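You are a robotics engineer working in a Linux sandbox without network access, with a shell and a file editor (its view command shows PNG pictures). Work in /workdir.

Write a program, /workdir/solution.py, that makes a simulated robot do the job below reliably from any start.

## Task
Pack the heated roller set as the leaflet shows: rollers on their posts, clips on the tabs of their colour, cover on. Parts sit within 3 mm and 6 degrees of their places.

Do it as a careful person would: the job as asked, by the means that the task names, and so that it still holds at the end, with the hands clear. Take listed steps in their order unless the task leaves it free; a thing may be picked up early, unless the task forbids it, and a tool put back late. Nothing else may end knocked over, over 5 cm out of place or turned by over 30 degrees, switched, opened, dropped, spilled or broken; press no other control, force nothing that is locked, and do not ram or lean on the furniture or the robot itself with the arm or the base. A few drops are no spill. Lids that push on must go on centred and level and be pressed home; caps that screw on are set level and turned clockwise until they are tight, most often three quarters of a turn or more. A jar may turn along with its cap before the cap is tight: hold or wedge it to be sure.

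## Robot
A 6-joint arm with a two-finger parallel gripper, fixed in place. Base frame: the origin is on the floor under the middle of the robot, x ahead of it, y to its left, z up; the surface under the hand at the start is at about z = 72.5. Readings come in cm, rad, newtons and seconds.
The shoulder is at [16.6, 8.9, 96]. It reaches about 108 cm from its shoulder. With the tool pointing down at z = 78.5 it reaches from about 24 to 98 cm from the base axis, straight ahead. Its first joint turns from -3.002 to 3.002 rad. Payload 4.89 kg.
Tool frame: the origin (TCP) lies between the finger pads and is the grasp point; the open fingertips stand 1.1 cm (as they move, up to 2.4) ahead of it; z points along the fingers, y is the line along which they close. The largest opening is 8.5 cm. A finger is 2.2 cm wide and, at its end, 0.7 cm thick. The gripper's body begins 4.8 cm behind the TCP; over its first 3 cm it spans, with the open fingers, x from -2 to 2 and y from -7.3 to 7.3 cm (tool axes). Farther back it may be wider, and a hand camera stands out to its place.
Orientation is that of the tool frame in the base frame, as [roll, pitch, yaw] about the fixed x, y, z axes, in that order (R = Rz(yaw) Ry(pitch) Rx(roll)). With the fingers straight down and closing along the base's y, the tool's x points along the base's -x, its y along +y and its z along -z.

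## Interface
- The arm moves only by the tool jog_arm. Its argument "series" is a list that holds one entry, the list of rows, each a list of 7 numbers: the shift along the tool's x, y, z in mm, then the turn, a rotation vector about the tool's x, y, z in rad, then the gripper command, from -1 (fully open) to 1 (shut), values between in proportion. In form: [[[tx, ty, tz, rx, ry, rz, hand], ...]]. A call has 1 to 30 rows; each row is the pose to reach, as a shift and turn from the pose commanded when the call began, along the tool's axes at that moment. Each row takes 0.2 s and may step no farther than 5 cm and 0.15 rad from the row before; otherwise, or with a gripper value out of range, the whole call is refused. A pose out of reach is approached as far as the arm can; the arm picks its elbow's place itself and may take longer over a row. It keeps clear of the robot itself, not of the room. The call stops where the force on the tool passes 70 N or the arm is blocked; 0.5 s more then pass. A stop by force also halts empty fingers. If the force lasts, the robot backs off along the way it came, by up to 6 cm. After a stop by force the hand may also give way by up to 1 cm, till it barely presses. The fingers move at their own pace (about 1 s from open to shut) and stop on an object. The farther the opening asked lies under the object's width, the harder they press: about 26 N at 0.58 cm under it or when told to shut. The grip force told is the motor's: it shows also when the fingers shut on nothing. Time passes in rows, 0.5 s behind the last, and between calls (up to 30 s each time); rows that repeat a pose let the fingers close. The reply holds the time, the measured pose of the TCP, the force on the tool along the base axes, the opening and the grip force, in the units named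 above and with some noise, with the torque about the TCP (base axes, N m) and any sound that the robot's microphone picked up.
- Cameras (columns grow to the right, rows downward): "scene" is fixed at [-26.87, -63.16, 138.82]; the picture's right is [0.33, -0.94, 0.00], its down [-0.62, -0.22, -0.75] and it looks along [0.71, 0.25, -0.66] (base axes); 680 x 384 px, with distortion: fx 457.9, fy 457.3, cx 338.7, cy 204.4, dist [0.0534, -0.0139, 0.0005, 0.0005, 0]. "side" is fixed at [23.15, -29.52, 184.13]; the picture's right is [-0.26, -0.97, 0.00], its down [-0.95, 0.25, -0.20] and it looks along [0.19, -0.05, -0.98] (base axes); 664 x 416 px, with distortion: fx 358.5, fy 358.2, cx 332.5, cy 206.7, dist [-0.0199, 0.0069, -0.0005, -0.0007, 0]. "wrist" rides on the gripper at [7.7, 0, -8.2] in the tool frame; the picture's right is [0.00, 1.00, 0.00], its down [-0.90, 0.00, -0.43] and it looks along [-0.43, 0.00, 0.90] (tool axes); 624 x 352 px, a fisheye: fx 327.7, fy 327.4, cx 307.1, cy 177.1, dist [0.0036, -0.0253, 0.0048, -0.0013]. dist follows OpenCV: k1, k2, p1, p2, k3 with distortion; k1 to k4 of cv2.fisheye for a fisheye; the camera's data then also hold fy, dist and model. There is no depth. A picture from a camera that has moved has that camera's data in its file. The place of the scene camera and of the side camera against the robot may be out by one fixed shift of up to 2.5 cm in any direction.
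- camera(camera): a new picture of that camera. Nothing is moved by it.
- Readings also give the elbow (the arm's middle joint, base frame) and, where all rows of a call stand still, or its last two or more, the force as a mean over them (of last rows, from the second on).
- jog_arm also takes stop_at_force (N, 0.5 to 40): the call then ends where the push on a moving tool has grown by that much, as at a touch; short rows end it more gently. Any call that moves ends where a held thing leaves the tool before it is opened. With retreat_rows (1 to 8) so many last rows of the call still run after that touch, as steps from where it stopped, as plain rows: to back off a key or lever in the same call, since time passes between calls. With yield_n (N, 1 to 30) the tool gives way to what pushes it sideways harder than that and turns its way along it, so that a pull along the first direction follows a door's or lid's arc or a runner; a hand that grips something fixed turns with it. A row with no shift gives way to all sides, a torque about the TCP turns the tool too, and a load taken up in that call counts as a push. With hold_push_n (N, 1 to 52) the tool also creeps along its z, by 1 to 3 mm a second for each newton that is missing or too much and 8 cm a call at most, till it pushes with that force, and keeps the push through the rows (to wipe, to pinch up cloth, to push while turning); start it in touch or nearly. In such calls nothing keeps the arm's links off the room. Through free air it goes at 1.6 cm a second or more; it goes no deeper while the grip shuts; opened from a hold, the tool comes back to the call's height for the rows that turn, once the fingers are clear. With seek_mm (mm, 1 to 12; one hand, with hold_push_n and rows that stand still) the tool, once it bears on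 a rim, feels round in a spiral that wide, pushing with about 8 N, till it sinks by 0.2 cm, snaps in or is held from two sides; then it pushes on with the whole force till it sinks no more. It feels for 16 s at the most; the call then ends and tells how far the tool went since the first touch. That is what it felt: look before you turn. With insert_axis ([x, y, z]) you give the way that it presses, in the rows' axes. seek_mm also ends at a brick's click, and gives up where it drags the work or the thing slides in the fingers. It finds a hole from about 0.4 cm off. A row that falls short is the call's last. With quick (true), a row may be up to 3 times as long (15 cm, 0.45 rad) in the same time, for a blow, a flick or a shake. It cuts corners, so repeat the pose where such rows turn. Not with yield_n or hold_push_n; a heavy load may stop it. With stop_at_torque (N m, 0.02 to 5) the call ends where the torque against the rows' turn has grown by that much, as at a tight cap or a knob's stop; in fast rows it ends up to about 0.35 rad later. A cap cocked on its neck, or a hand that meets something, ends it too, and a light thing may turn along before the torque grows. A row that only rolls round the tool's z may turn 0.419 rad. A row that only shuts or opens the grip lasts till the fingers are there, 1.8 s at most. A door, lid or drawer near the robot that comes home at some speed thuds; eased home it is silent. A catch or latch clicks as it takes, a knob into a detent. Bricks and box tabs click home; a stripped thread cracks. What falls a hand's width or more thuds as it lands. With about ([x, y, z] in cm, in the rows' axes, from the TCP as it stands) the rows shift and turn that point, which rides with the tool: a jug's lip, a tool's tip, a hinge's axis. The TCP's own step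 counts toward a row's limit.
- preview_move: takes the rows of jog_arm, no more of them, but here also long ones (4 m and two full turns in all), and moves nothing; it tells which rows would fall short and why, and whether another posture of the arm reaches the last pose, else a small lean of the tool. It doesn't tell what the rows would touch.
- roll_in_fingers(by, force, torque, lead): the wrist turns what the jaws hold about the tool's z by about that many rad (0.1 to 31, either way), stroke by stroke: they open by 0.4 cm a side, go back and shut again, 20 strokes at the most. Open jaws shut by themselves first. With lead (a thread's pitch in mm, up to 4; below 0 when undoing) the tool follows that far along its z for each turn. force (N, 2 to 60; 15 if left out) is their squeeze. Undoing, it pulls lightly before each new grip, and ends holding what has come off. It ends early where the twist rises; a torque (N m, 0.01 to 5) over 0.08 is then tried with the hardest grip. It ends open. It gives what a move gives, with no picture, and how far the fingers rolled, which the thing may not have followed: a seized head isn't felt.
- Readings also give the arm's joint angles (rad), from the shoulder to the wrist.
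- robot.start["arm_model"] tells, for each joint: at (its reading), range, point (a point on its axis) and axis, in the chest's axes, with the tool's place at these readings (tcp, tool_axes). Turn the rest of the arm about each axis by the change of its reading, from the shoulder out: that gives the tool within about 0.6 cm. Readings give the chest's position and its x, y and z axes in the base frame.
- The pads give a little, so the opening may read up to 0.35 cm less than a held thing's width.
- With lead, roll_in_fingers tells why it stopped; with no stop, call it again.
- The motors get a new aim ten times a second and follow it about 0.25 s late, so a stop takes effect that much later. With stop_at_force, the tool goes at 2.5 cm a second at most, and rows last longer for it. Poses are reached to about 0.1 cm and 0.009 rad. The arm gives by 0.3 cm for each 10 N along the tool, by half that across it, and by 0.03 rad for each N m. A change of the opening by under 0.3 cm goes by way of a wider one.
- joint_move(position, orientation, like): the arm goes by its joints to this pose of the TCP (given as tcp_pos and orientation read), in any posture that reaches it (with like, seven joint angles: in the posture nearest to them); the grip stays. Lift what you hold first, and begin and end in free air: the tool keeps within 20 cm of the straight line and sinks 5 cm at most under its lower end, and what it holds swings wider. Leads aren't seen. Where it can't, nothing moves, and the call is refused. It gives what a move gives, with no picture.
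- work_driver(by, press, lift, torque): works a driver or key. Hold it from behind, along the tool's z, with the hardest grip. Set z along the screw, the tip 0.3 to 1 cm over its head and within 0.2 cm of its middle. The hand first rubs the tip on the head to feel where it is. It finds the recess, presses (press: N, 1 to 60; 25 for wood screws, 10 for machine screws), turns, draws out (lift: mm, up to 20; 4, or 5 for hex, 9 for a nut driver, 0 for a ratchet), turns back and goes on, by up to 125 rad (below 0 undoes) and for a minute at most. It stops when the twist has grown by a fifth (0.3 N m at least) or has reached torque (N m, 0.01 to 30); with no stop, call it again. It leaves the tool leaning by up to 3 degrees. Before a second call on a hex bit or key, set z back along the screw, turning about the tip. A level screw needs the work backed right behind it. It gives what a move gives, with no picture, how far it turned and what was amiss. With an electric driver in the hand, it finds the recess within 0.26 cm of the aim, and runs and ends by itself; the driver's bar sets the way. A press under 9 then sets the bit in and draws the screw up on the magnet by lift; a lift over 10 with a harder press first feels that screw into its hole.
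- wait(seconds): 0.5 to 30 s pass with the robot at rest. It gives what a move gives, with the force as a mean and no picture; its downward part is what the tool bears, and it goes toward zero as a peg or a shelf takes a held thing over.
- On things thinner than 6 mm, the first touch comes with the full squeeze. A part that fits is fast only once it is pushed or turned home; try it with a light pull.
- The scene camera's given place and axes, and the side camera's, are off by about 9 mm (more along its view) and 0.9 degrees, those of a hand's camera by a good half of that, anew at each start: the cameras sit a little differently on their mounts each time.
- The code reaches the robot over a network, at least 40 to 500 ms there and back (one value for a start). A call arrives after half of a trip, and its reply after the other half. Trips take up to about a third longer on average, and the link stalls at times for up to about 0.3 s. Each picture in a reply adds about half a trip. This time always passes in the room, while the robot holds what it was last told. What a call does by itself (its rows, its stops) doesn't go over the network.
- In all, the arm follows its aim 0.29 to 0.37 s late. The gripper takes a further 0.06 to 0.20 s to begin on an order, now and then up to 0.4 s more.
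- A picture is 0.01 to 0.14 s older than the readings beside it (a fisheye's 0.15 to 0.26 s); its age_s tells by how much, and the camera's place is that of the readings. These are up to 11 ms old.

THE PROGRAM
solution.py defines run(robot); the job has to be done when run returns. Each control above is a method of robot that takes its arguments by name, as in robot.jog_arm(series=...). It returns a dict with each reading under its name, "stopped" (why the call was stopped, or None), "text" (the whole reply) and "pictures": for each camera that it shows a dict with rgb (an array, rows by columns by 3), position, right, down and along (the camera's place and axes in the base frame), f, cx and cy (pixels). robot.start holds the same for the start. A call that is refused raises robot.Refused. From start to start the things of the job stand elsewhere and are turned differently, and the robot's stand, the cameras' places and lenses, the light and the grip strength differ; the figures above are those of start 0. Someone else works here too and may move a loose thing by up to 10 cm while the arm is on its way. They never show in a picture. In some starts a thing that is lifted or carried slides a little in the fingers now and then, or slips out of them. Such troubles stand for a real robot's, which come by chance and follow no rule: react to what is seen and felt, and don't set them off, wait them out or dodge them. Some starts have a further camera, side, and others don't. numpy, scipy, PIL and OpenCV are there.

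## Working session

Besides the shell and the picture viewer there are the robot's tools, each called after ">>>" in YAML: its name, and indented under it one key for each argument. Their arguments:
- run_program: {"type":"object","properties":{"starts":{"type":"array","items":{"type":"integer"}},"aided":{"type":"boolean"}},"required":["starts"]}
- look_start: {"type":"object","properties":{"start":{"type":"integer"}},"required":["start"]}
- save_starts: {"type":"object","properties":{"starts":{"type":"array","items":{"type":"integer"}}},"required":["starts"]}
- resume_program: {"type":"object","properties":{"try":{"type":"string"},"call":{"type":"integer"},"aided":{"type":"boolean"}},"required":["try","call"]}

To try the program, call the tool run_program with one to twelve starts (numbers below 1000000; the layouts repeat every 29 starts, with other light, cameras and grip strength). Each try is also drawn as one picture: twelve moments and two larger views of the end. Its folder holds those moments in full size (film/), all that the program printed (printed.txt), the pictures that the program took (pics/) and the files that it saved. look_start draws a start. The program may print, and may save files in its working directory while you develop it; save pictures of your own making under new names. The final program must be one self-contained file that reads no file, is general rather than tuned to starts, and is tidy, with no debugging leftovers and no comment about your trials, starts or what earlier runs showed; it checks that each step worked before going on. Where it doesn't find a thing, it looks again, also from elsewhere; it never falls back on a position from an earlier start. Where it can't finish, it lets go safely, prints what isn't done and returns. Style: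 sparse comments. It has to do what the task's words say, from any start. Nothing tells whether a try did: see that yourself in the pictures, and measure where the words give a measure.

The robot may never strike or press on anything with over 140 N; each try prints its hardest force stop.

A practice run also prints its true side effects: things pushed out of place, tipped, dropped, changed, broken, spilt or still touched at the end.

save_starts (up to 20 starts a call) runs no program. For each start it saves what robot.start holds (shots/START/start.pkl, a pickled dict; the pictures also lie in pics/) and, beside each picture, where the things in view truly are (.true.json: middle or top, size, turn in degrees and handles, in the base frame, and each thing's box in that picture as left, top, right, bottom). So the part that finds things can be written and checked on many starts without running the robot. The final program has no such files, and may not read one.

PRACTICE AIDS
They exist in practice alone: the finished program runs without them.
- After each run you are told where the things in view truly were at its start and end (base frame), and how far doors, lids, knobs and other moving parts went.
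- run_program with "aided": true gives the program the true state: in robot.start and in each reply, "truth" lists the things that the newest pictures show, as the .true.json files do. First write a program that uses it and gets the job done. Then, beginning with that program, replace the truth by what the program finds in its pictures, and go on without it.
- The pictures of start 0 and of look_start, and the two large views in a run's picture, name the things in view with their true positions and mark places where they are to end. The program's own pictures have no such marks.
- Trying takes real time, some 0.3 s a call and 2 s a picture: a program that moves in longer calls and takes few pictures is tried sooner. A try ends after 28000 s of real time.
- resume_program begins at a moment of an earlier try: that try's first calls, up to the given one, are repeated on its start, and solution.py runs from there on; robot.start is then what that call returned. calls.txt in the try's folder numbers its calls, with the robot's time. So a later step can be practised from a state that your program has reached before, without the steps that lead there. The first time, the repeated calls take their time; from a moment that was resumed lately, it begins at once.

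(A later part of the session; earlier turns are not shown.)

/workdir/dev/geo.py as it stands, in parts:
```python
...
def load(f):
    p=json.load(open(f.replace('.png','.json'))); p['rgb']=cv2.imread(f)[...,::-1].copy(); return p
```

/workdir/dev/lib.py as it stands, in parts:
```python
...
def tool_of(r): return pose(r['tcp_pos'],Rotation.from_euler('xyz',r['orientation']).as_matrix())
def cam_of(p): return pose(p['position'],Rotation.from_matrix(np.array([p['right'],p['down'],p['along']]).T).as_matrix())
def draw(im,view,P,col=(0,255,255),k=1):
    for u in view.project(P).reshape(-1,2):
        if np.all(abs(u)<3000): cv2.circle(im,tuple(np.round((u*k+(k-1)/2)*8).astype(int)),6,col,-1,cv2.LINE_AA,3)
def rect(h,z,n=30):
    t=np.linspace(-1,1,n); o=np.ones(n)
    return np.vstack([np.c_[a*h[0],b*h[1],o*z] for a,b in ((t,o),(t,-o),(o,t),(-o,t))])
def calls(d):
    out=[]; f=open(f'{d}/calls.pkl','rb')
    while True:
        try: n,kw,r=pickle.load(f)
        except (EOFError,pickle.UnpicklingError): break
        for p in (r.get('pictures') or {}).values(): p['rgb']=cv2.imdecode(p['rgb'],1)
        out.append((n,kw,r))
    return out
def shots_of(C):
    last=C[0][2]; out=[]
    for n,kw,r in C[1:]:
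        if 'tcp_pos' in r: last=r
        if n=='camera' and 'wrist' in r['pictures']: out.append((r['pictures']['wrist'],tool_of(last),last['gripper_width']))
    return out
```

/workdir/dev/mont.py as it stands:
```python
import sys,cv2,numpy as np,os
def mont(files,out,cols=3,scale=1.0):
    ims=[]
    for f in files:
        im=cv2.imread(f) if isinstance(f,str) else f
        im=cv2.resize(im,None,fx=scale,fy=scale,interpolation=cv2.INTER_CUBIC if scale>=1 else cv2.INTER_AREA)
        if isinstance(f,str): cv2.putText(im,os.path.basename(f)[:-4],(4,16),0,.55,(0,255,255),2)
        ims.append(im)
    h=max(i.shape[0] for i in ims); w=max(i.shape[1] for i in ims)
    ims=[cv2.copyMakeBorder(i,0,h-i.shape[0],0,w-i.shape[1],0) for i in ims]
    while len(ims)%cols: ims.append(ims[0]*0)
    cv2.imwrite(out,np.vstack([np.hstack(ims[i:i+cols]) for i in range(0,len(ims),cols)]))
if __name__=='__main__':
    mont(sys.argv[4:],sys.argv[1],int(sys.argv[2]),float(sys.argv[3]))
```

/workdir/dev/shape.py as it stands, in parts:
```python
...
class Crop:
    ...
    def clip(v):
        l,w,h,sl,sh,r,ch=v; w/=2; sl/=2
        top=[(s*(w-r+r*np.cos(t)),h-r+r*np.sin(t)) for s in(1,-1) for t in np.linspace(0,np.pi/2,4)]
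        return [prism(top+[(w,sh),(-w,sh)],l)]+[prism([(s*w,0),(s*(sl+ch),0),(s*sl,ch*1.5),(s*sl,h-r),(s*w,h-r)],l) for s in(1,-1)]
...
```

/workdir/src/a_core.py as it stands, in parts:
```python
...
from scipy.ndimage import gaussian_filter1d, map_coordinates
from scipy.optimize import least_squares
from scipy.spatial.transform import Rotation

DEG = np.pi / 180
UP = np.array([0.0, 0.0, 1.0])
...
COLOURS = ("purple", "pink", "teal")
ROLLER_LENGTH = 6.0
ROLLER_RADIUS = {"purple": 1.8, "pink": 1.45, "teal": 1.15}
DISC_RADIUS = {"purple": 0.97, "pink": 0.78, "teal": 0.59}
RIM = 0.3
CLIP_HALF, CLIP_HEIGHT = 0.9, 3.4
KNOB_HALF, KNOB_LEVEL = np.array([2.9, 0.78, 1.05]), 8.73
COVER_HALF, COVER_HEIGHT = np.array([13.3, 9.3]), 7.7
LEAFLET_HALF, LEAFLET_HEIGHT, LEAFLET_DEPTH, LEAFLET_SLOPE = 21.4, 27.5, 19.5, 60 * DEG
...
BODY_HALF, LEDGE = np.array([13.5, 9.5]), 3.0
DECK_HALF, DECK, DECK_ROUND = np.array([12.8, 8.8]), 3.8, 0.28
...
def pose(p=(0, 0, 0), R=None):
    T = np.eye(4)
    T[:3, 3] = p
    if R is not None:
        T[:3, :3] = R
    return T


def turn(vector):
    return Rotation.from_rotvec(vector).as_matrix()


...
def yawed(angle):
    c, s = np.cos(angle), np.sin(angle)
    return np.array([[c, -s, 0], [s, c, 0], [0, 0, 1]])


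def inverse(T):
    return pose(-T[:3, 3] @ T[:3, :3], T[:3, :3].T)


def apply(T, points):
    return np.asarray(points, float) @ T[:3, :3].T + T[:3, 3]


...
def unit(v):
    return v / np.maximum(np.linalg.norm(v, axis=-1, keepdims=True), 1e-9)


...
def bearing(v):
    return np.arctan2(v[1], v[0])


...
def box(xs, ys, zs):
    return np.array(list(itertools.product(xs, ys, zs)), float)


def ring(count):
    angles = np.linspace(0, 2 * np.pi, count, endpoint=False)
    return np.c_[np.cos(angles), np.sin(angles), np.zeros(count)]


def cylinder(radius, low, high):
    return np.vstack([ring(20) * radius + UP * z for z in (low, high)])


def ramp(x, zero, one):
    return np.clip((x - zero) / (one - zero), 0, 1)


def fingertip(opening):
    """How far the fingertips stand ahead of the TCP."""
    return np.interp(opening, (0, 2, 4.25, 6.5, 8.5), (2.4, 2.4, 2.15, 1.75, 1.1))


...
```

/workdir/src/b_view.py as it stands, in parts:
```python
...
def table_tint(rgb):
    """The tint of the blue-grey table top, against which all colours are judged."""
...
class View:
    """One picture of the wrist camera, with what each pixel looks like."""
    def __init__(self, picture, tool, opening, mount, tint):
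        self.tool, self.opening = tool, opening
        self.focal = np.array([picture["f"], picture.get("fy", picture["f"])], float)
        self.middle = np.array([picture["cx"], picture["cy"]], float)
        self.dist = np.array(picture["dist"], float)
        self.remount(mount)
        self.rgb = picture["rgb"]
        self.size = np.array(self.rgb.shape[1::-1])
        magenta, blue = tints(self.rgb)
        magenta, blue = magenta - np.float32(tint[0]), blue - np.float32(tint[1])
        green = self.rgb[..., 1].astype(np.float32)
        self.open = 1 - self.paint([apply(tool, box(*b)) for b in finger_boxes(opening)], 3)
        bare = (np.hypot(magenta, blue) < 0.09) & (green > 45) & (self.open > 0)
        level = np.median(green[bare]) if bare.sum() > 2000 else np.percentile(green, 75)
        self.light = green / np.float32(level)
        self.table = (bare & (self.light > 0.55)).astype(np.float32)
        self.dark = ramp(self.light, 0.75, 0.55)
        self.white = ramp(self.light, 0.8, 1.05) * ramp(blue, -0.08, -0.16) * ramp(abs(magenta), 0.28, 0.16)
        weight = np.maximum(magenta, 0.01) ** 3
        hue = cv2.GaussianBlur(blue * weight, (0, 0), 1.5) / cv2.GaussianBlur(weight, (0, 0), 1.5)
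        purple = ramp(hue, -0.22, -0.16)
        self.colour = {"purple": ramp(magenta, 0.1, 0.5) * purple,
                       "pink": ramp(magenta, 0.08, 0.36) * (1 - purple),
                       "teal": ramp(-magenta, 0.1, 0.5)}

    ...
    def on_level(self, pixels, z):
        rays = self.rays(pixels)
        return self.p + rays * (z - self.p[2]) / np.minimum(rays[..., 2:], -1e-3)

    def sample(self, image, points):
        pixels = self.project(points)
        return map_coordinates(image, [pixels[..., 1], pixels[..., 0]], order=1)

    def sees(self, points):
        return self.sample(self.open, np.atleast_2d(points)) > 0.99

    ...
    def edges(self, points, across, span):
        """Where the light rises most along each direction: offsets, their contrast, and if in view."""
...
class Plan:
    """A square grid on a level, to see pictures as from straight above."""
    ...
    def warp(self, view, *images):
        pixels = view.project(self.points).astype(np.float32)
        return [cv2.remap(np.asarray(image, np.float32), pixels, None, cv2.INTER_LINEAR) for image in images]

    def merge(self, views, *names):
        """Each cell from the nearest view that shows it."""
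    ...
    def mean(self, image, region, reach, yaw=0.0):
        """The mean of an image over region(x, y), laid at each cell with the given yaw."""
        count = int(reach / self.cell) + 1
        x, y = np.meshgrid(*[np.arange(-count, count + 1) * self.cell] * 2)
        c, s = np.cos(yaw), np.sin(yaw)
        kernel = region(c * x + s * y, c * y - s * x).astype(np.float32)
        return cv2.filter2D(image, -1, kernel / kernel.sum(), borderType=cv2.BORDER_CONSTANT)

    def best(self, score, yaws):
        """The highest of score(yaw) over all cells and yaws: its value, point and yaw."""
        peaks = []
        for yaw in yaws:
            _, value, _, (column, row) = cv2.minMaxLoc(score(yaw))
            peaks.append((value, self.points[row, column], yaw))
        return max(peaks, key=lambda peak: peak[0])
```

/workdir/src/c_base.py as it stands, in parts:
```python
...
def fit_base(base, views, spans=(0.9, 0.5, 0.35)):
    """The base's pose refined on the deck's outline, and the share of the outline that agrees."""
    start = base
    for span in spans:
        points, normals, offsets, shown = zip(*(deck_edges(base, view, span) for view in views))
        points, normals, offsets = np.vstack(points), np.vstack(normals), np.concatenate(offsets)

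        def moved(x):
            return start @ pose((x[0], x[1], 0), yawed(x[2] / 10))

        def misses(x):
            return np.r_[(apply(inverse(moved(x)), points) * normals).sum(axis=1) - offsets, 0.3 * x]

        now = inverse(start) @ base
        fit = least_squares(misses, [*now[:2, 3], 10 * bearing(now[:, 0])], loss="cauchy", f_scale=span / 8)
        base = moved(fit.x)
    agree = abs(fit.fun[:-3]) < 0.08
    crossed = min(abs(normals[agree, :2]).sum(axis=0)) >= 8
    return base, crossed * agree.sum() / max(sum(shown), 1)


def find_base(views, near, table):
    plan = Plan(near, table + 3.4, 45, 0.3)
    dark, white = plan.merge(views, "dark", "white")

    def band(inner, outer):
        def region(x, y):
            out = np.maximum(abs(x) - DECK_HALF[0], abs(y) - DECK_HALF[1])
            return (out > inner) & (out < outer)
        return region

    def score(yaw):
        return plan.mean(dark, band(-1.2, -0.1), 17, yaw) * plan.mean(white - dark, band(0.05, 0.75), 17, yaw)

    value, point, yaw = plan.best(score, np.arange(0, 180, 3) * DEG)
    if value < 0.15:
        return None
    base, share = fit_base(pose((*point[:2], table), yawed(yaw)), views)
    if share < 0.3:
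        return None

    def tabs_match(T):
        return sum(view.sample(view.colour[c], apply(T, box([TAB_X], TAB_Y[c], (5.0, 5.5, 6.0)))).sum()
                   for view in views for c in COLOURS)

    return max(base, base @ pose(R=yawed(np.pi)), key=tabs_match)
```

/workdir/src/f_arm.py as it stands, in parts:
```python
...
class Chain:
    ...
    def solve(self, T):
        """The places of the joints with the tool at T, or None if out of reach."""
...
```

View /workdir/view/a.png

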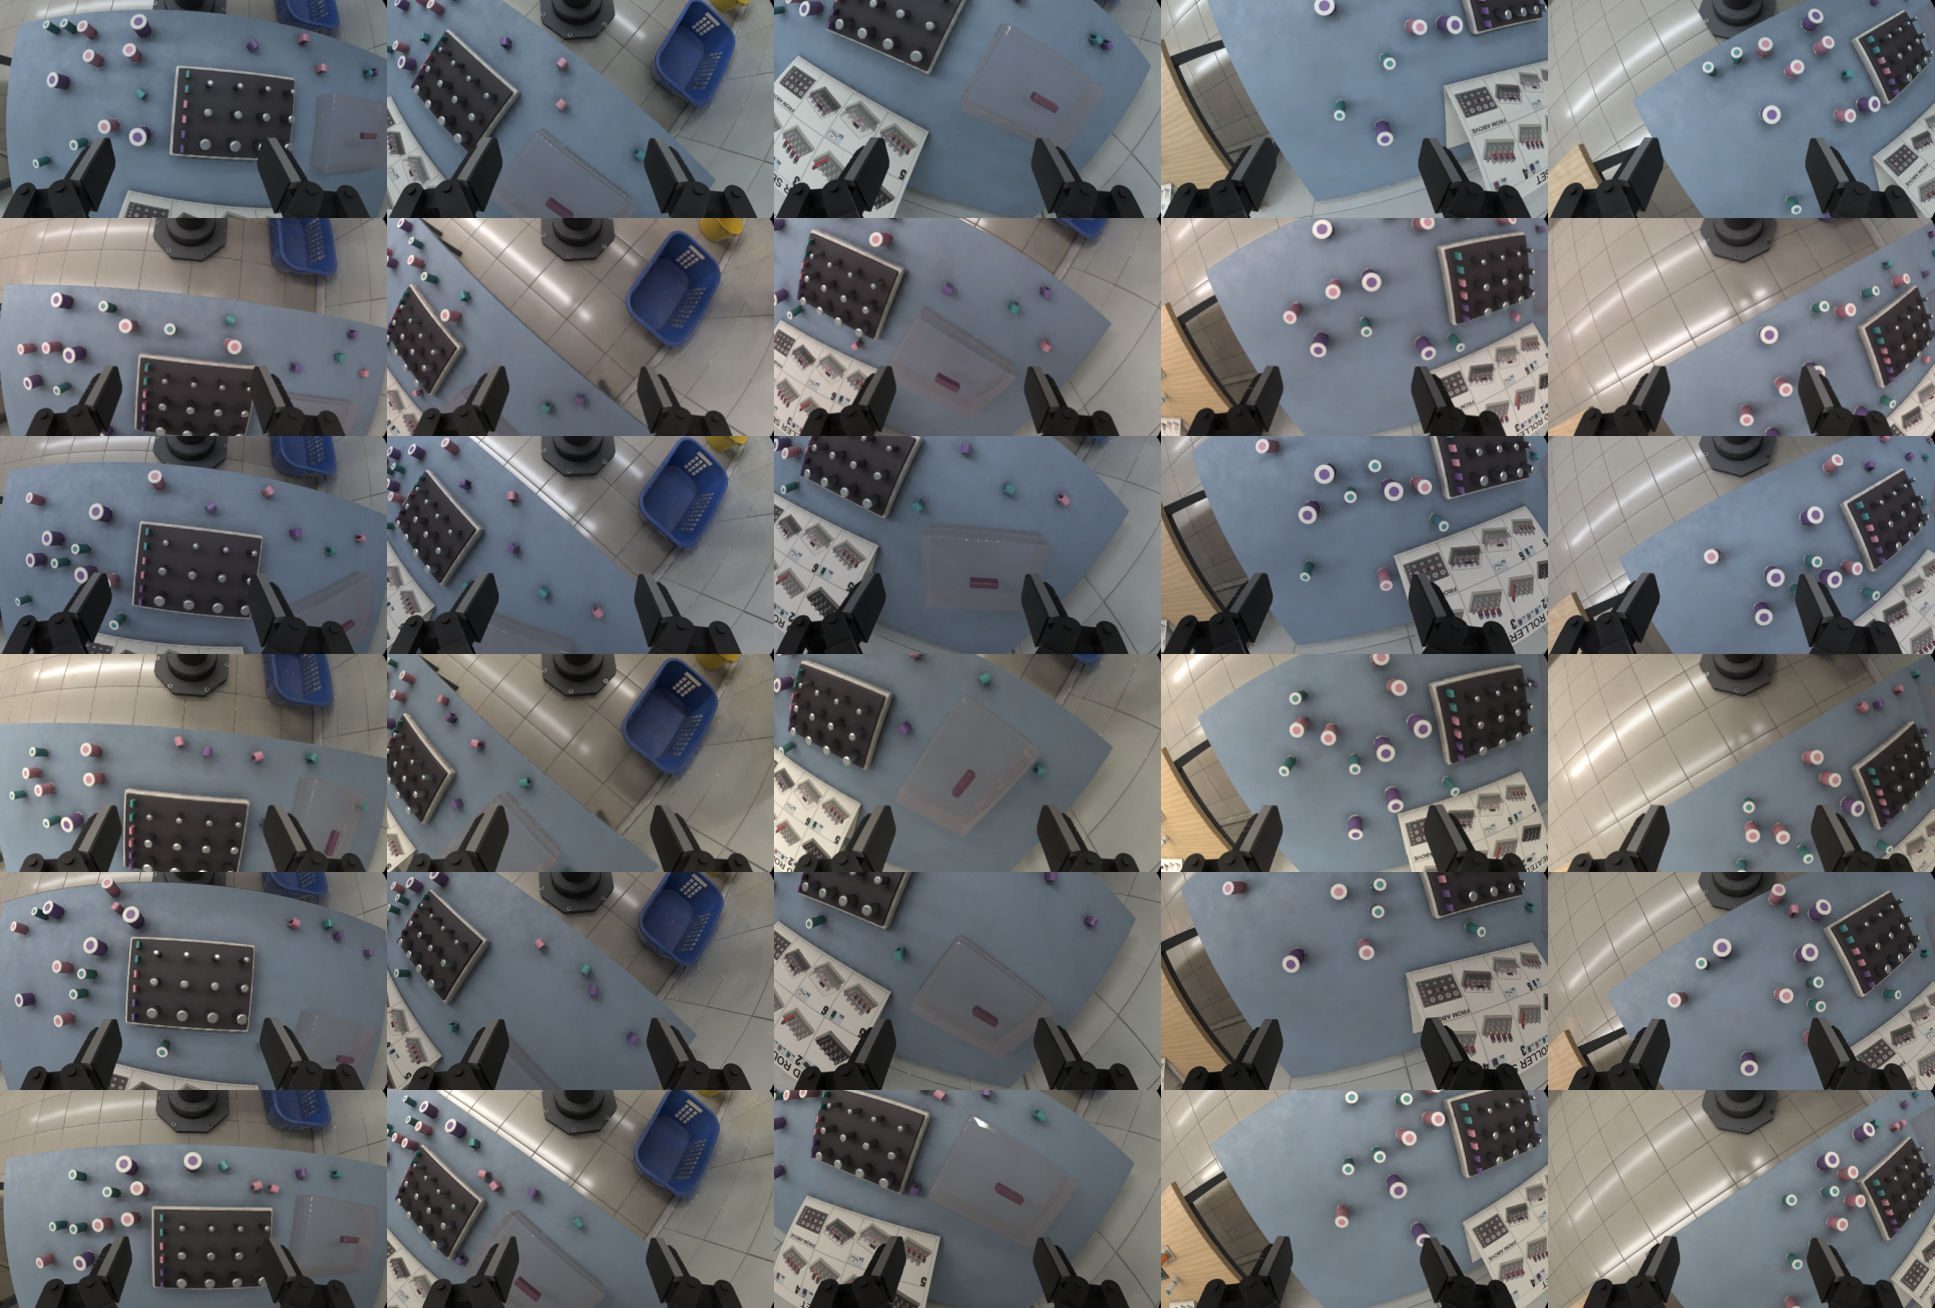

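```bash
cd /workdir; python - <<'EOF'
import re
s=open('src/b_view.py').read()
s=s.replace("""        self.white = ramp(self.light, 0.8, 1.05) * ramp(blue, -0.08, -0.16) * ramp(abs(magenta), 0.28, 0.16)
""","""        self.pale = 1 - self.dark
        self.white = ramp(self.light, 0.65, 0.85) * ramp(blue, -0.08, -0.16) * ramp(abs(magenta), 0.28, 0.16)
""")
open('src/b_view.py','w').write(s)
s=open('src/c_base.py').read()
s=s.replace("plan = Plan(near, table + 3.4, 45, 0.3)\n    dark, white = plan.merge(views, \"dark\", \"white\")","plan = Plan(near, table + 3.4, 48, 0.4)\n    dark, pale = plan.merge(views, \"dark\", \"pale\")")
s=s.replace("return plan.mean(dark, band(-1.2, -0.1), 17, yaw) * plan.mean(white - dark, band(0.05, 0.75), 17, yaw)","return plan.mean(dark - pale, band(-1.4, -0.1), 17, yaw) + plan.mean(pale - dark, band(0.1, 1.4), 17, yaw)")
s=s.replace("np.arange(0, 180, 3) * DEG)\n    if value < 0.15:","np.arange(0, 180, 4) * DEG)\n    if value < 0.6:")
s+='''

def find_table(views, base):
    """The table top's outline, as a convex polygon."""
    plan = Plan(base[:3, 3], base[2, 3], 100, 1.0)
    bare = cv2.morphologyEx(plan.merge(views, "table")[0].round().astype(np.uint8), cv2.MORPH_OPEN, np.ones((2, 2)))
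    around = np.linalg.norm(plan.points - base[:3, 3], axis=2) < 15
    _, labels = cv2.connectedComponents(bare | around, connectivity=4)
    cells = plan.points[(labels == labels[around][0]) & (bare > 0)]
    return cv2.boxPoints(cv2.minAreaRect(cells[:, :2].astype(np.float32)))


def inside(outline, p):
    """How far inside the outline a point lies."""
    return cv2.pointPolygonTest(outline, (float(p[0]), float(p[1])), True)


def find_leaflet(views, base, outline):
    """The leaflet's frame: origin at the middle of its foot line, y toward its back."""
    plan = Plan(base[:3, 3], base[2, 3], 60, 0.6)
    bare, white = plan.merge(views, "table", "white")
    corners = np.round((outline - plan.points[0, 0, :2]) / plan.cell).astype(np.int32)
    local = abs(apply(inverse(base), plan.points)[..., :2])
    white = white * cv2.fillConvexPoly(np.zeros_like(white), corners, 1) * (local > BODY_HALF + 1.5).any(axis=2)

    def sheet(x, y):
        return (abs(x) < LEAFLET_HALF) & (y > 0) & (y < 3.5)

    def around(x, y):
        return (abs(x) < LEAFLET_HALF + 2.5) & (y > -2.5) & (y < 3.5) & ~sheet(x, y)

    def score(yaw):
        return plan.mean(white - bare, sheet, 25, yaw) + plan.mean(bare - white, around, 25, yaw)

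    _, _, yaw = plan.best(score, np.arange(0, 360, 5) * DEG)
    value, point, yaw = plan.best(score, yaw + np.arange(-4, 5) * DEG)
    return pose(point, yawed(yaw)) if value > 0.8 else None
'''
open('src/c_base.py','w').write(s)
EOF
cat > dev/t2.py <<'EOF'
from lib import *
ims=[]
for s in map(int,sys.argv[1:]):
    C=calls(f'../runs/006_start{s}'); S=C[0][2]; M=inverse(tool_of(S))@cam_of(S['pictures']['wrist'])
    sh=shots_of(C); tint=table_tint(sh[0][0]['rgb']); V=[View(p,T,w,M,tint) for p,T,w in sh]
    t=time.time(); b=find_base(V[:1],V[0].on_level(V[0].middle,72.5),72.5); t1=time.time()
    if b is None: print(s,'no base'); continue
    o=find_table(V,b); lf=find_leaflet(V,b,o)
    L=None if lf is None else inverse(b)@lf
    print(s,tint,b[:2,3],round(bearing(b[:,0])/DEG,1),round(fit_base(b,V[:1])[1],2),apply(inverse(b),np.c_[o,[0]*4])[:,:2].round(0).ravel(),None if L is None else (L[:2,3],round(bearing(L[:,0])/DEG)),'%.1f %.1f'%(t1-t,time.time()-t1))
    plan=Plan(b[:3,3],72.5,75,.3); plan.points=apply(b,plan.points-b[:3,3])[110:400]
    for v in V: v.r,v.g,v.b=v.rgb.transpose(2,0,1)
    im=np.ascontiguousarray(plan.merge(V,'b','g','r').transpose(1,2,0).astype('u1'))
    def px(P): return np.round((apply(inverse(b),P)[:,:2]+[75,75-33])/.3).astype('i4')
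    cv2.polylines(im,[px(np.c_[o,[0]*4]),px(apply(b,rect(DECK_HALF,0,2)[[0,1,3,2]]))],True,(0,255,255))
    if lf is not None: cv2.polylines(im,[px(apply(lf,[[-21.4,0,0],[21.4,0,0],[21.4,19.5,0],[-21.4,19.5,0]]))],True,(0,0,255))
    cv2.putText(im,str(s),(5,20),0,.7,(0,255,255),2); ims.append(im)
mont(ims,'/workdir/view/a.png',4,1)
EOF
cd dev; python t2.py 0 1 2 3 4 5 6 7 8 9 10 11
```

```text
0 no base
1 no base
2 no base
3 [0.02 0.25] [ 54.39 -41.38] -136.0 0.43 [ 65. -23.  65.  46. -70.  44. -69. -25.] (array([ 6.46, 18.78]), 4) 2.4 3.5
4 no base
5 no base
6 no base
7 [-0.02  0.2 ] [ 48.67 -41.23] -136.0 0.3 [ 67. -23.  66.  47. -69.  45. -68. -25.] (array([-1.28, 24.59]), 3) 1.7 2.6
8 no base
9 [-0.02  0.13] [ 55.75 -48.42] -136.0 0.33 [ 67. -23.  66.  47. -69.  45. -68. -25.] (array([-5.45, 20.27]), 8) 1.7 2.6
10 no base
11 no base
```

View /workdir/view/a.png

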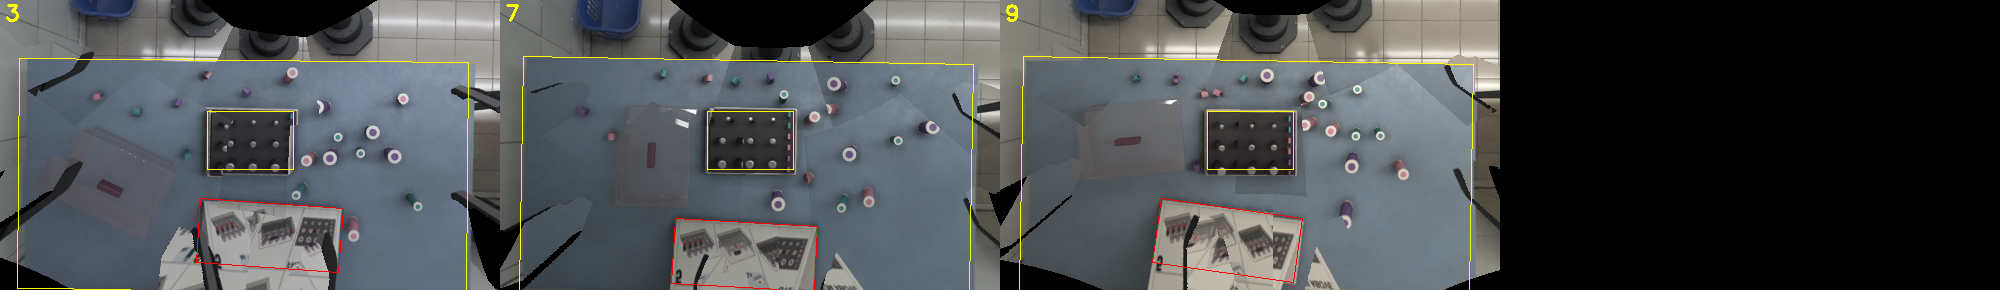

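```bash
cd /workdir; python - <<'EOF'
s=open('src/a_core.py').read()
s=s.replace("from scipy.optimize import least_squares\n","")
s=s.replace('''def fingertip(opening):''','''def minimise(misses, x, scale=np.inf, rounds=8, nudge=1e-3):
    """Least squares in which misses well over scale count for little."""
    def cost(r):
        return (r * r).sum() if scale == np.inf else np.log1p((r / scale) ** 2).sum()

    x = np.array(x, float)
    r = misses(x)
    for _ in range(rounds):
        J = np.array([misses(x + step) - r for step in np.eye(len(x)) * nudge]).T / nudge
        weighted = J.T / (1 + (r / scale) ** 2)
        step = np.linalg.solve(weighted @ J + 1e-6 * np.eye(len(x)), -weighted @ r)
        for shrink in (1, 0.4, 0.1):
            trial = misses(x + shrink * step)
            if cost(trial) < cost(r):
                x, r = x + shrink * step, trial
                break
        else:
            break
        if abs(step).max() < 2e-3:
            break
    return x, r


def fingertip(opening):''')
open('src/a_core.py','w').write(s)
s=open('src/c_base.py').read()
s=s.replace('''    start = base
    for span in spans:''','''    start, x = base, np.zeros(3)
    for span in spans:''')
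s=s.replace('''        now = inverse(start) @ base
        fit = least_squares(misses, [*now[:2, 3], 10 * bearing(now[:, 0])], loss="cauchy", f_scale=span / 8)
        base = moved(fit.x)
    agree = abs(fit.fun[:-3]) < 0.08''','''        x, left = minimise(misses, x, span / 6)
        base = moved(x)
    agree = abs(left[:-3]) < 0.12''')
s=s.replace("0.3 * x]","0.05 * x]")
open('src/c_base.py','w').write(s)
EOF
cd dev; python t2.py 0 1 2 3 4 5 6 7 8 9 10 11
```

```text
0 [-0.02  0.28] [ 54.64 -34.22] -134.7 0.56 [ 66. -25.  67.  45. -69.  47. -70. -23.] (array([ 1.8 , 22.05]), -5) 1.9 2.6
1 [0.04 0.07] [ 47.74 -48.52] -134.7 0.89 [ 66. -24.  67.  46. -68.  46. -69. -24.] (array([-6.25, 23.36]), -2) 1.9 2.6
2 [0.02 0.15] [ 62.52 -48.52] -135.1 0.72 [ 66. -24.  66.  45. -69.  45. -69. -24.] (array([ 4.62, 21.65]), 4) 1.8 2.6
3 [0.02 0.25] [ 54.39 -41.32] -135.1 0.88 [ 66. -24.  66.  45. -69.  45. -70. -24.] (array([ 6.35, 19.1 ]), 2) 1.9 2.6
4 [-0.02  0.23] [ 51.85 -37.62] -135.2 0.49 [ 67. -24.  66.  45. -69.  45. -69. -24.] (array([ 2.9, 22.5]), -4) 1.7 2.7
5 [0.01 0.17] [ 48.47 -40.91] -134.8 0.48 [ 66. -25.  67.  45. -69.  45. -69. -25.] (array([ 3.48, 23.75]), 0) 1.9 2.5
6 [-0.03  0.13] [ 59.36 -51.58] -134.9 0.68 [ 67. -23.  67.  46. -70.  45. -70. -24.] (array([ 7.67, 22.05]), -2) 2.1 3.3
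7 [-0.02  0.2 ] [ 48.72 -41.31] -135.1 0.81 [ 66. -24.  66.  45. -69.  45. -69. -24.] (array([-0.88, 24.61]), 2) 2.3 3.4
8 [-0.01  0.16] [ 48.02 -41.28] -134.5 0.78 [ 66. -25.  67.  45. -68.  46. -69. -23.] (array([ 1.9 , 22.05]), -8) 2.1 2.8
9 [-0.02  0.13] [ 55.81 -48.5 ] -135.7 0.59 [ 67. -23.  66.  47. -69.  45. -68. -25.] (array([-5.34, 20.3 ]), 8) 2.1 3.1
10 [-0.02  0.24] [ 56.1  -41.23] -135.3 0.56 [ 67. -23.  66.  46. -69.  44. -68. -25.] (array([ 0.31, 20.79]), 5) 2.2 2.8
11 [-0.    0.08] [ 55.78 -41.09] -134.9 0.53 [ 67. -24.  67.  47. -70.  46. -70. -24.] (array([10.22, 18.64]), 2) 1.9 2.4
```

View /workdir/view/a.png

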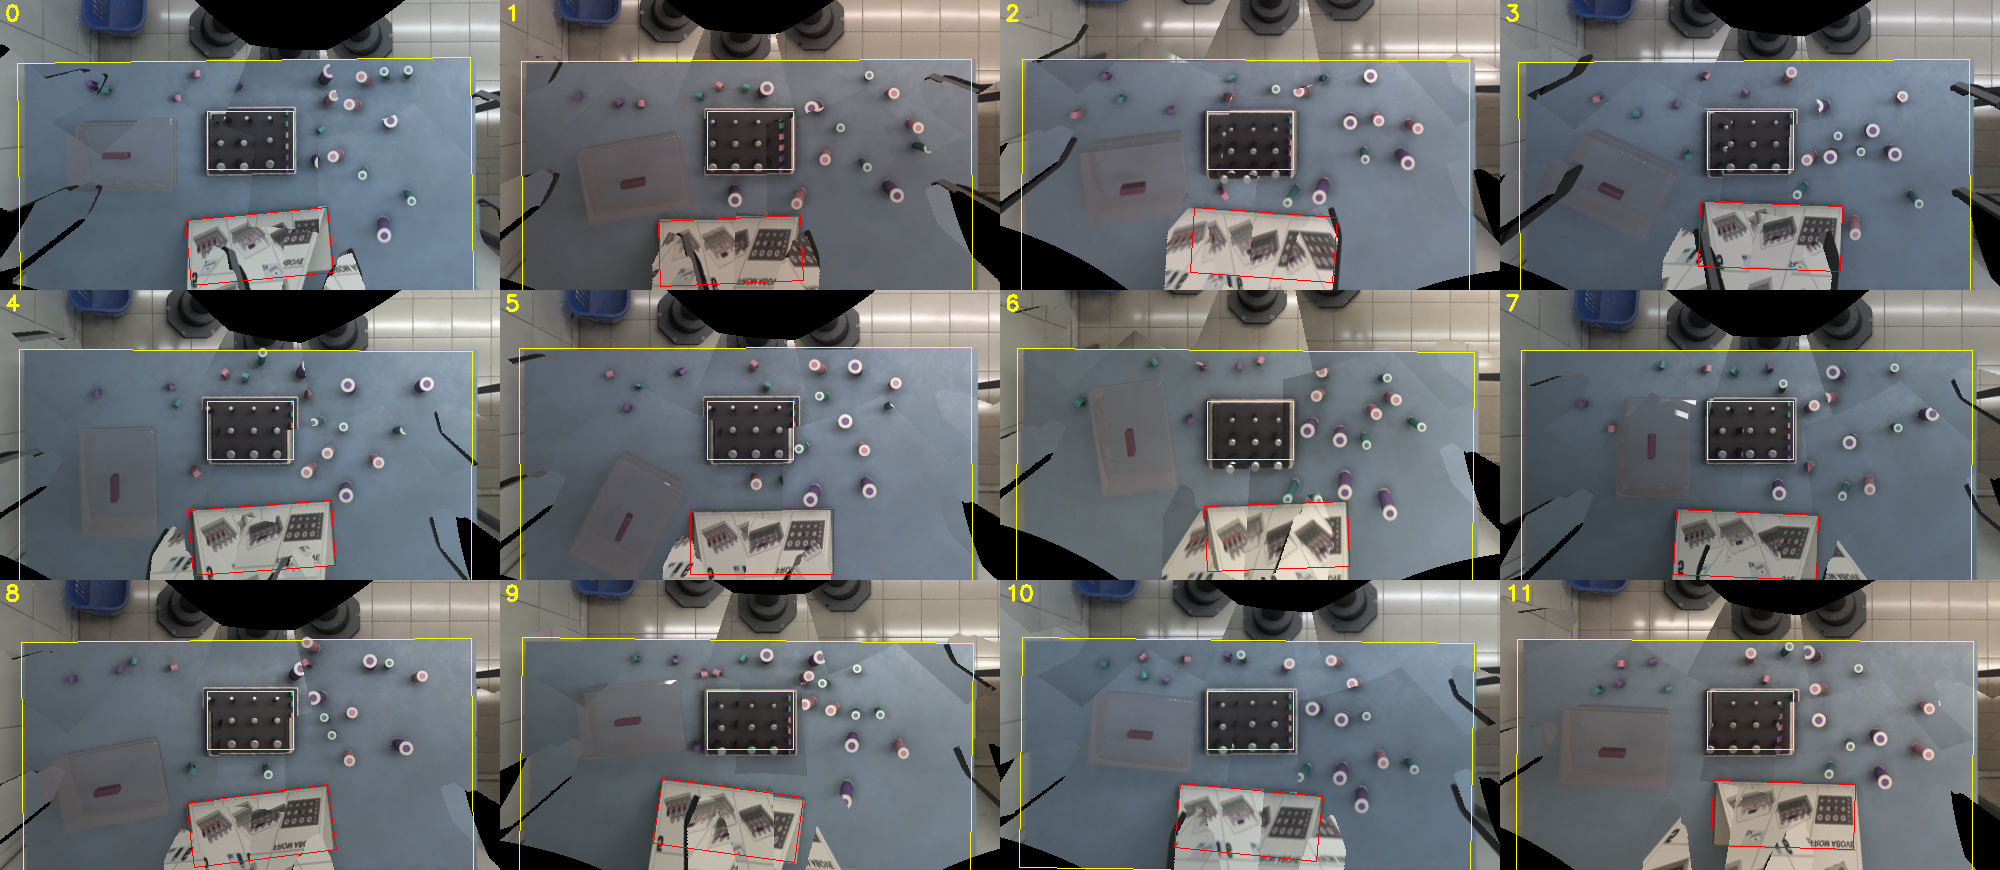

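```bash
cd /workdir; cat > src/d_things.py <<'EOF'


# ---------------------------------------------------------------- shapes

class Solid:
    """An upright box in its own frame, its corners rounded in plan; a slope cuts off its front."""

    def __init__(self, T, half, low, high, rounding=0.0, slope=None):
        self.T, self.half, self.rounding, self.slope = T, np.array(half, float), rounding, slope
        self.low, self.high, self.back = low, high, inverse(T)
        self.centre = apply(T, UP * (low + high) / 2)
        self.radius = np.linalg.norm([*half, (high - low) / 2])

    def gap(self, points):
        q = apply(self.back, points)
        plan = abs(q[..., :2]) - self.half + self.rounding
        side = np.linalg.norm(np.maximum(plan, 0), axis=-1) + np.minimum(plan.max(axis=-1), 0) - self.rounding
        end = np.maximum(q[..., 2] - self.high, self.low - q[..., 2])
        gap = np.hypot(np.maximum(side, 0), np.maximum(end, 0)) + np.minimum(np.maximum(side, end), 0)
        if self.slope:
            gap = np.maximum(gap, q[..., 2] * np.cos(self.slope) - (q[..., 1] + self.half[1]) * np.sin(self.slope))
        return gap

    def corners(self):
        x, y = self.half
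        if self.rounding >= x:
            return apply(self.T, cylinder(x, self.low, self.high))
        corners = box((-x, x), (-y, y), (self.low, self.high))
        if self.slope:
            corners[:, 1] = np.maximum(corners[:, 1], corners[:, 2] / np.tan(self.slope) - y)
        return apply(self.T, corners)


def clip_pieces():
    def prism(profile):
        return np.array([(x, y, z) for y, z in profile for x in (-CLIP_HALF, CLIP_HALF)])

    w, h, r = CLIP_HALF, CLIP_HEIGHT, 0.6
    arch = [(side * (w - r + r * np.cos(a)), h - r + r * np.sin(a)) for side in (1, -1) for a in np.linspace(0, np.pi / 2, 4)]
    legs = [[(side * y, z) for y in (0.5, w) for z in (0, h - r)] for side in (1, -1)]
    return [prism(profile) for profile in [arch + [(w, 2.7), (-w, 2.7)]] + legs]


def knob_piece():
    x, y, z = KNOB_HALF
    r = 0.2
    return np.vstack([box((a - x, x - a), (b - y, y - b), (c - z, z - c))
                      for a, b, c in ((0, r, r), (r, 0, r), (r, r, 0))]) + UP * KNOB_LEVEL


PIECES = {"clip": clip_pieces(), "cover": [knob_piece()]}


class Thing:
    """A roller, a clip or the cover. Its frame has the origin under its foot; a clip's slot runs along x."""

    def __init__(self, kind, colour, T):
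        self.kind, self.colour, self.T = kind, colour, T
        self.seat, self.lost, self.failures = None, False, 0
        self.radius = {"roller": ROLLER_RADIUS[colour], "clip": CLIP_HALF, "cover": KNOB_HALF[1]}[kind]
        self.level = {"roller": ROLLER_LENGTH / 2, "clip": CLIP_HEIGHT / 2, "cover": KNOB_LEVEL}[kind]

    def __str__(self):
        return "the cover" if self.kind == "cover" else f"a {self.colour} {self.kind}"

    @property
    def middle(self):
        return apply(self.T, UP * self.level)

    @property
    def upright(self):
        return self.T[2, 2] > np.cos(12 * DEG)

    def solids(self, T=None):
        T = self.T if T is None else T
        if self.kind == "cover":
            return [Solid(T, COVER_HALF, 0, COVER_HEIGHT),
                    Solid(T, KNOB_HALF[:2], COVER_HEIGHT, KNOB_LEVEL + KNOB_HALF[2])]
        return [Solid(T, [self.radius] * 2, 0, 2 * self.level, self.radius * (self.kind == "roller"))]

    def outline(self, patch, T):
        """Signed distance, over a patch, to the edge of the thing's coloured part."""
        if self.kind != "roller":
            return np.min([patch.distance(apply(T, piece)) for piece in PIECES[self.kind]], axis=0)
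        body = patch.distance(apply(T, cylinder(self.radius - 0.04, RIM, ROLLER_LENGTH - RIM)))
        eye = apply(inverse(T), patch.eye)[2]
        near = ROLLER_LENGTH - RIM if eye > self.level else 0
        body = np.maximum(body, -patch.distance(apply(T, cylinder(self.radius, near, near + RIM))))
        if eye < ROLLER_LENGTH + 0.5:
            return body
        return np.minimum(body, patch.distance(apply(T, ring(20) * DISC_RADIUS[self.colour] + UP * ROLLER_LENGTH)))


class Patch:
    """A small undistorted cut-out of one colour, to compare outlines with."""
    SIDE = 56

    def __init__(self, view, colour, centre, radius, usable):
        self.eye = view.p
        forward = unit(centre - view.p)
        right = unit(np.cross(view.R[:, 1], forward))
        self.R = np.c_[right, np.cross(forward, right), forward]
        self.focal = self.SIDE / 2 * np.linalg.norm(centre - view.p) / radius
        steps = np.arange(self.SIDE) - (self.SIDE - 1) / 2
        grid = np.dstack(np.meshgrid(steps, steps)).reshape(-1, 2)
        points = view.p + np.c_[grid / self.focal, np.ones(len(grid))] @ self.R.T
        self.usable = view.sample(usable, points) > 0.99
        self.grid, self.seen = grid[self.usable], view.sample(view.colour[colour], points)[self.usable]
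        self.blur = max(0.5 * self.focal / view.focal[0], 0.5)

    def distance(self, corners):
        q = (corners - self.eye) @ self.R
        q = q[:, :2] / q[:, 2:] * self.focal
        hull = q[cv2.convexHull(q.astype(np.float32), returnPoints=False).ravel()]
        normals = unit((np.roll(hull, -1, axis=0) - hull)[:, ::-1] * [1, -1])
        return (normals @ self.grid.T - (hull * normals).sum(axis=1)[:, None]).max(axis=0)

    def drawn(self, thing, T, soften=1.0):
        return 1 / (1 + np.exp(np.clip(thing.outline(self, T) / (soften * self.blur), -30, 30)))


def match(thing, patches, T):
    """How well the thing at T explains its colour in the patches, from 0 to 1."""
    drawn = np.concatenate([patch.drawn(thing, T) for patch in patches])
    seen = np.concatenate([patch.seen for patch in patches])
    return 1 - ((drawn - seen) ** 2).sum() / (drawn @ drawn + seen @ seen + 1e-6) if drawn.sum() > 20 else 0.0


def fit_outline(thing, patches, start, freedoms, axes=np.eye(3), stiffness=0.3):
    """Moves the thing from start till its outline fits. Freedoms 0-2 shift along the axes, 3-5 turn about them."""
    middle = apply(start, UP * thing.level)

    def placed(x):
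        change = np.zeros(6)
        change[list(freedoms)] = x
        R = turn(axes @ change[3:] / 2)
        return pose(middle + axes @ change[:3] - R @ middle, R) @ start

    x = np.zeros(len(freedoms))
    for soften in (3.0, 1.0):
        x, _ = minimise(lambda x: np.concatenate([p.drawn(thing, placed(x), soften) - p.seen for p in patches]
                                                 + [stiffness * x]), x, nudge=0.01)
    return match(thing, patches, placed(x)), placed(x)


def measure_disc(view, colour, centre, span=0.6):
    """The centre of the coloured disc on top of a standing roller, on the level of centre, or None."""
    across, radius = ring(32), DISC_RADIUS[colour]
    for reach in (span, 0.4):
        shift, contrast, seen = view.edges(centre + across * radius, across, reach * DISC_RADIUS[colour])
        if seen.sum() < 28:
            return None
        terms = np.c_[across[:, :2], np.ones(32)][seen]
        x, left = minimise(lambda x: terms @ x - shift[seen], np.zeros(3), 0.05)
        centre, radius = centre + (x[0], x[1], 0), radius + x[2]
    round_enough = np.percentile(abs(left), 85) < 0.07 and abs(radius / DISC_RADIUS[colour] - 1) < 0.16
    tinted = view.sample(view.colour[colour], centre + across * radius * 0.35).mean() > 0.4
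    ringed = np.percentile(contrast[seen], 15) > 0.08
    return centre if round_enough and tinted and ringed else None


def find_discs(view, colour, z):
    height = view.p[2] - z
    plan = Plan(view.p, z, 1.2 * height, max(height / 220, 0.1))
    tinted, light = plan.warp(view, view.colour[colour], view.light)
    disc, rim = DISC_RADIUS[colour], ROLLER_RADIUS[colour]
    contrast = (plan.mean(light, lambda x, y: abs(np.hypot(x, y) - (disc + rim) / 2) < (rim - disc) / 3, rim)
                - plan.mean(light, lambda x, y: np.hypot(x, y) < 0.8 * disc, rim))
    score = contrast * ramp(plan.mean(tinted, lambda x, y: np.hypot(x, y) < 0.6 * disc, rim), 0.2, 0.5)
    peaks = (score > 0.12) & (score == cv2.dilate(score, np.ones((11, 11))))
    found = []
    for point in plan.points[peaks]:
        centre = measure_disc(view, colour, point)
        if centre is not None and all(np.linalg.norm(centre - other) > 1 for other in found):
            found.append(centre)
    return found
EOF
cat > dev/t3.py <<'EOF'
from lib import *
import json
ims=[]
for s in map(int,sys.argv[1:]):
    C=calls(f'../runs/006_start{s}'); S=C[0][2]; M=inverse(tool_of(S))@cam_of(S['pictures']['wrist'])
    sh=shots_of(C); tint=table_tint(sh[0][0]['rgb']); V=[View(p,T,w,M,tint) for p,T,w in sh]
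    tr=[t for t in json.load(open(f'../shots/{s}/pics/000_side.true.json'))['things'] if t['name'][-6:]=='roller']
    col={'large':'purple','medium':'pink','small':'teal'}
    out=[]; t=time.time(); tot=np.zeros(len(tr),int)
    for v in V:
        fp=0;miss=[]; im=v.rgb[...,::-1].copy()
        for c in COLOURS:
            F=find_discs(v,c,78.5); P=[(i,np.array(t['centre'])+[0,0,3]) for i,t in enumerate(tr) if col[t['name'].split()[0]]==c]
            for f in F:
                draw(im,v,f+ring(12)*2.2)
                if min(np.linalg.norm(f-p) for i,p in P)>2.5: fp+=1
            for i,p in P:
                if any(np.linalg.norm(f-p)<2.5 for f in F): tot[i]+=1
                elif v.sees(p+ring(8)*2.5).all() and unit(v.p-p)[2]>.66: miss.append(c[:2]+'%d'%(np.arccos(unit(v.p-p)[2])/DEG)); draw(im,v,p+ring(12)*2.2,(0,0,255))
        out.append((fp,miss))
        if fp or miss: ims.append(im)
    print(s,tot,out,'%.1f'%(time.time()-t))
mont(ims[:12],'/workdir/view/a.png',3,1)
EOF
cd dev; python t3.py 0 1 2 3 4 5 6 7 8 9 10 11
```

```text
0 [2 4 1 2 2 3 2 2 2 3 1 1] [(0, ['te46', 'te42']), (0, []), (0, []), (0, []), (0, [])] 5.4
1 [3 1 2 4 1 2 3 3 3 2 3 1] [(0, ['te46']), (0, []), (0, []), (0, []), (0, [])] 5.0
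2 [1 3 2 2 3 2 3 3 1 2 2 1] [(0, []), (0, ['te46']), (0, []), (0, []), (0, [])] 4.8
3 [2 3 3 3 2 3 1 3 1 3 3 2] [(0, []), (0, []), (0, []), (0, []), (0, [])] 4.9
4 [2 2 2 1 2 2 2 3 2 3 1 3] [(0, []), (0, []), (0, []), (0, []), (0, [])] 5.4
5 [2 3 2 3 4 2 3 2 2 3 4 2] [(0, ['te47']), (0, []), (0, []), (0, []), (0, [])] 4.6
6 [1 1 2 2 3 3 2 3 3 1 0 3] [(0, []), (0, []), (0, []), (0, ['te43']), (0, [])] 4.6
7 [3 3 2 5 2 2 4 1 3 2 1 2] [(0, []), (0, ['te45']), (0, []), (0, []), (0, [])] 5.4
8 [2 3 2 2 2 2 3 2 3 4 1 3] [(0, ['te48']), (0, []), (0, []), (0, []), (0, [])] 5.2
9 [2 0 1 3 3 2 1 4 3 3 3 2] [(0, []), (0, []), (0, []), (0, []), (0, [])] 5.5
10 [1 1 3 3 3 3 2 2 1 2 1 3] [(0, []), (0, []), (0, []), (0, []), (0, ['te47', 'te43'])] 4.5
11 [1 3 3 2 3 1 3 2 2 2 1 2] [(0, ['te42']), (0, []), (0, []), (0, []), (0, [])] 5.2
```

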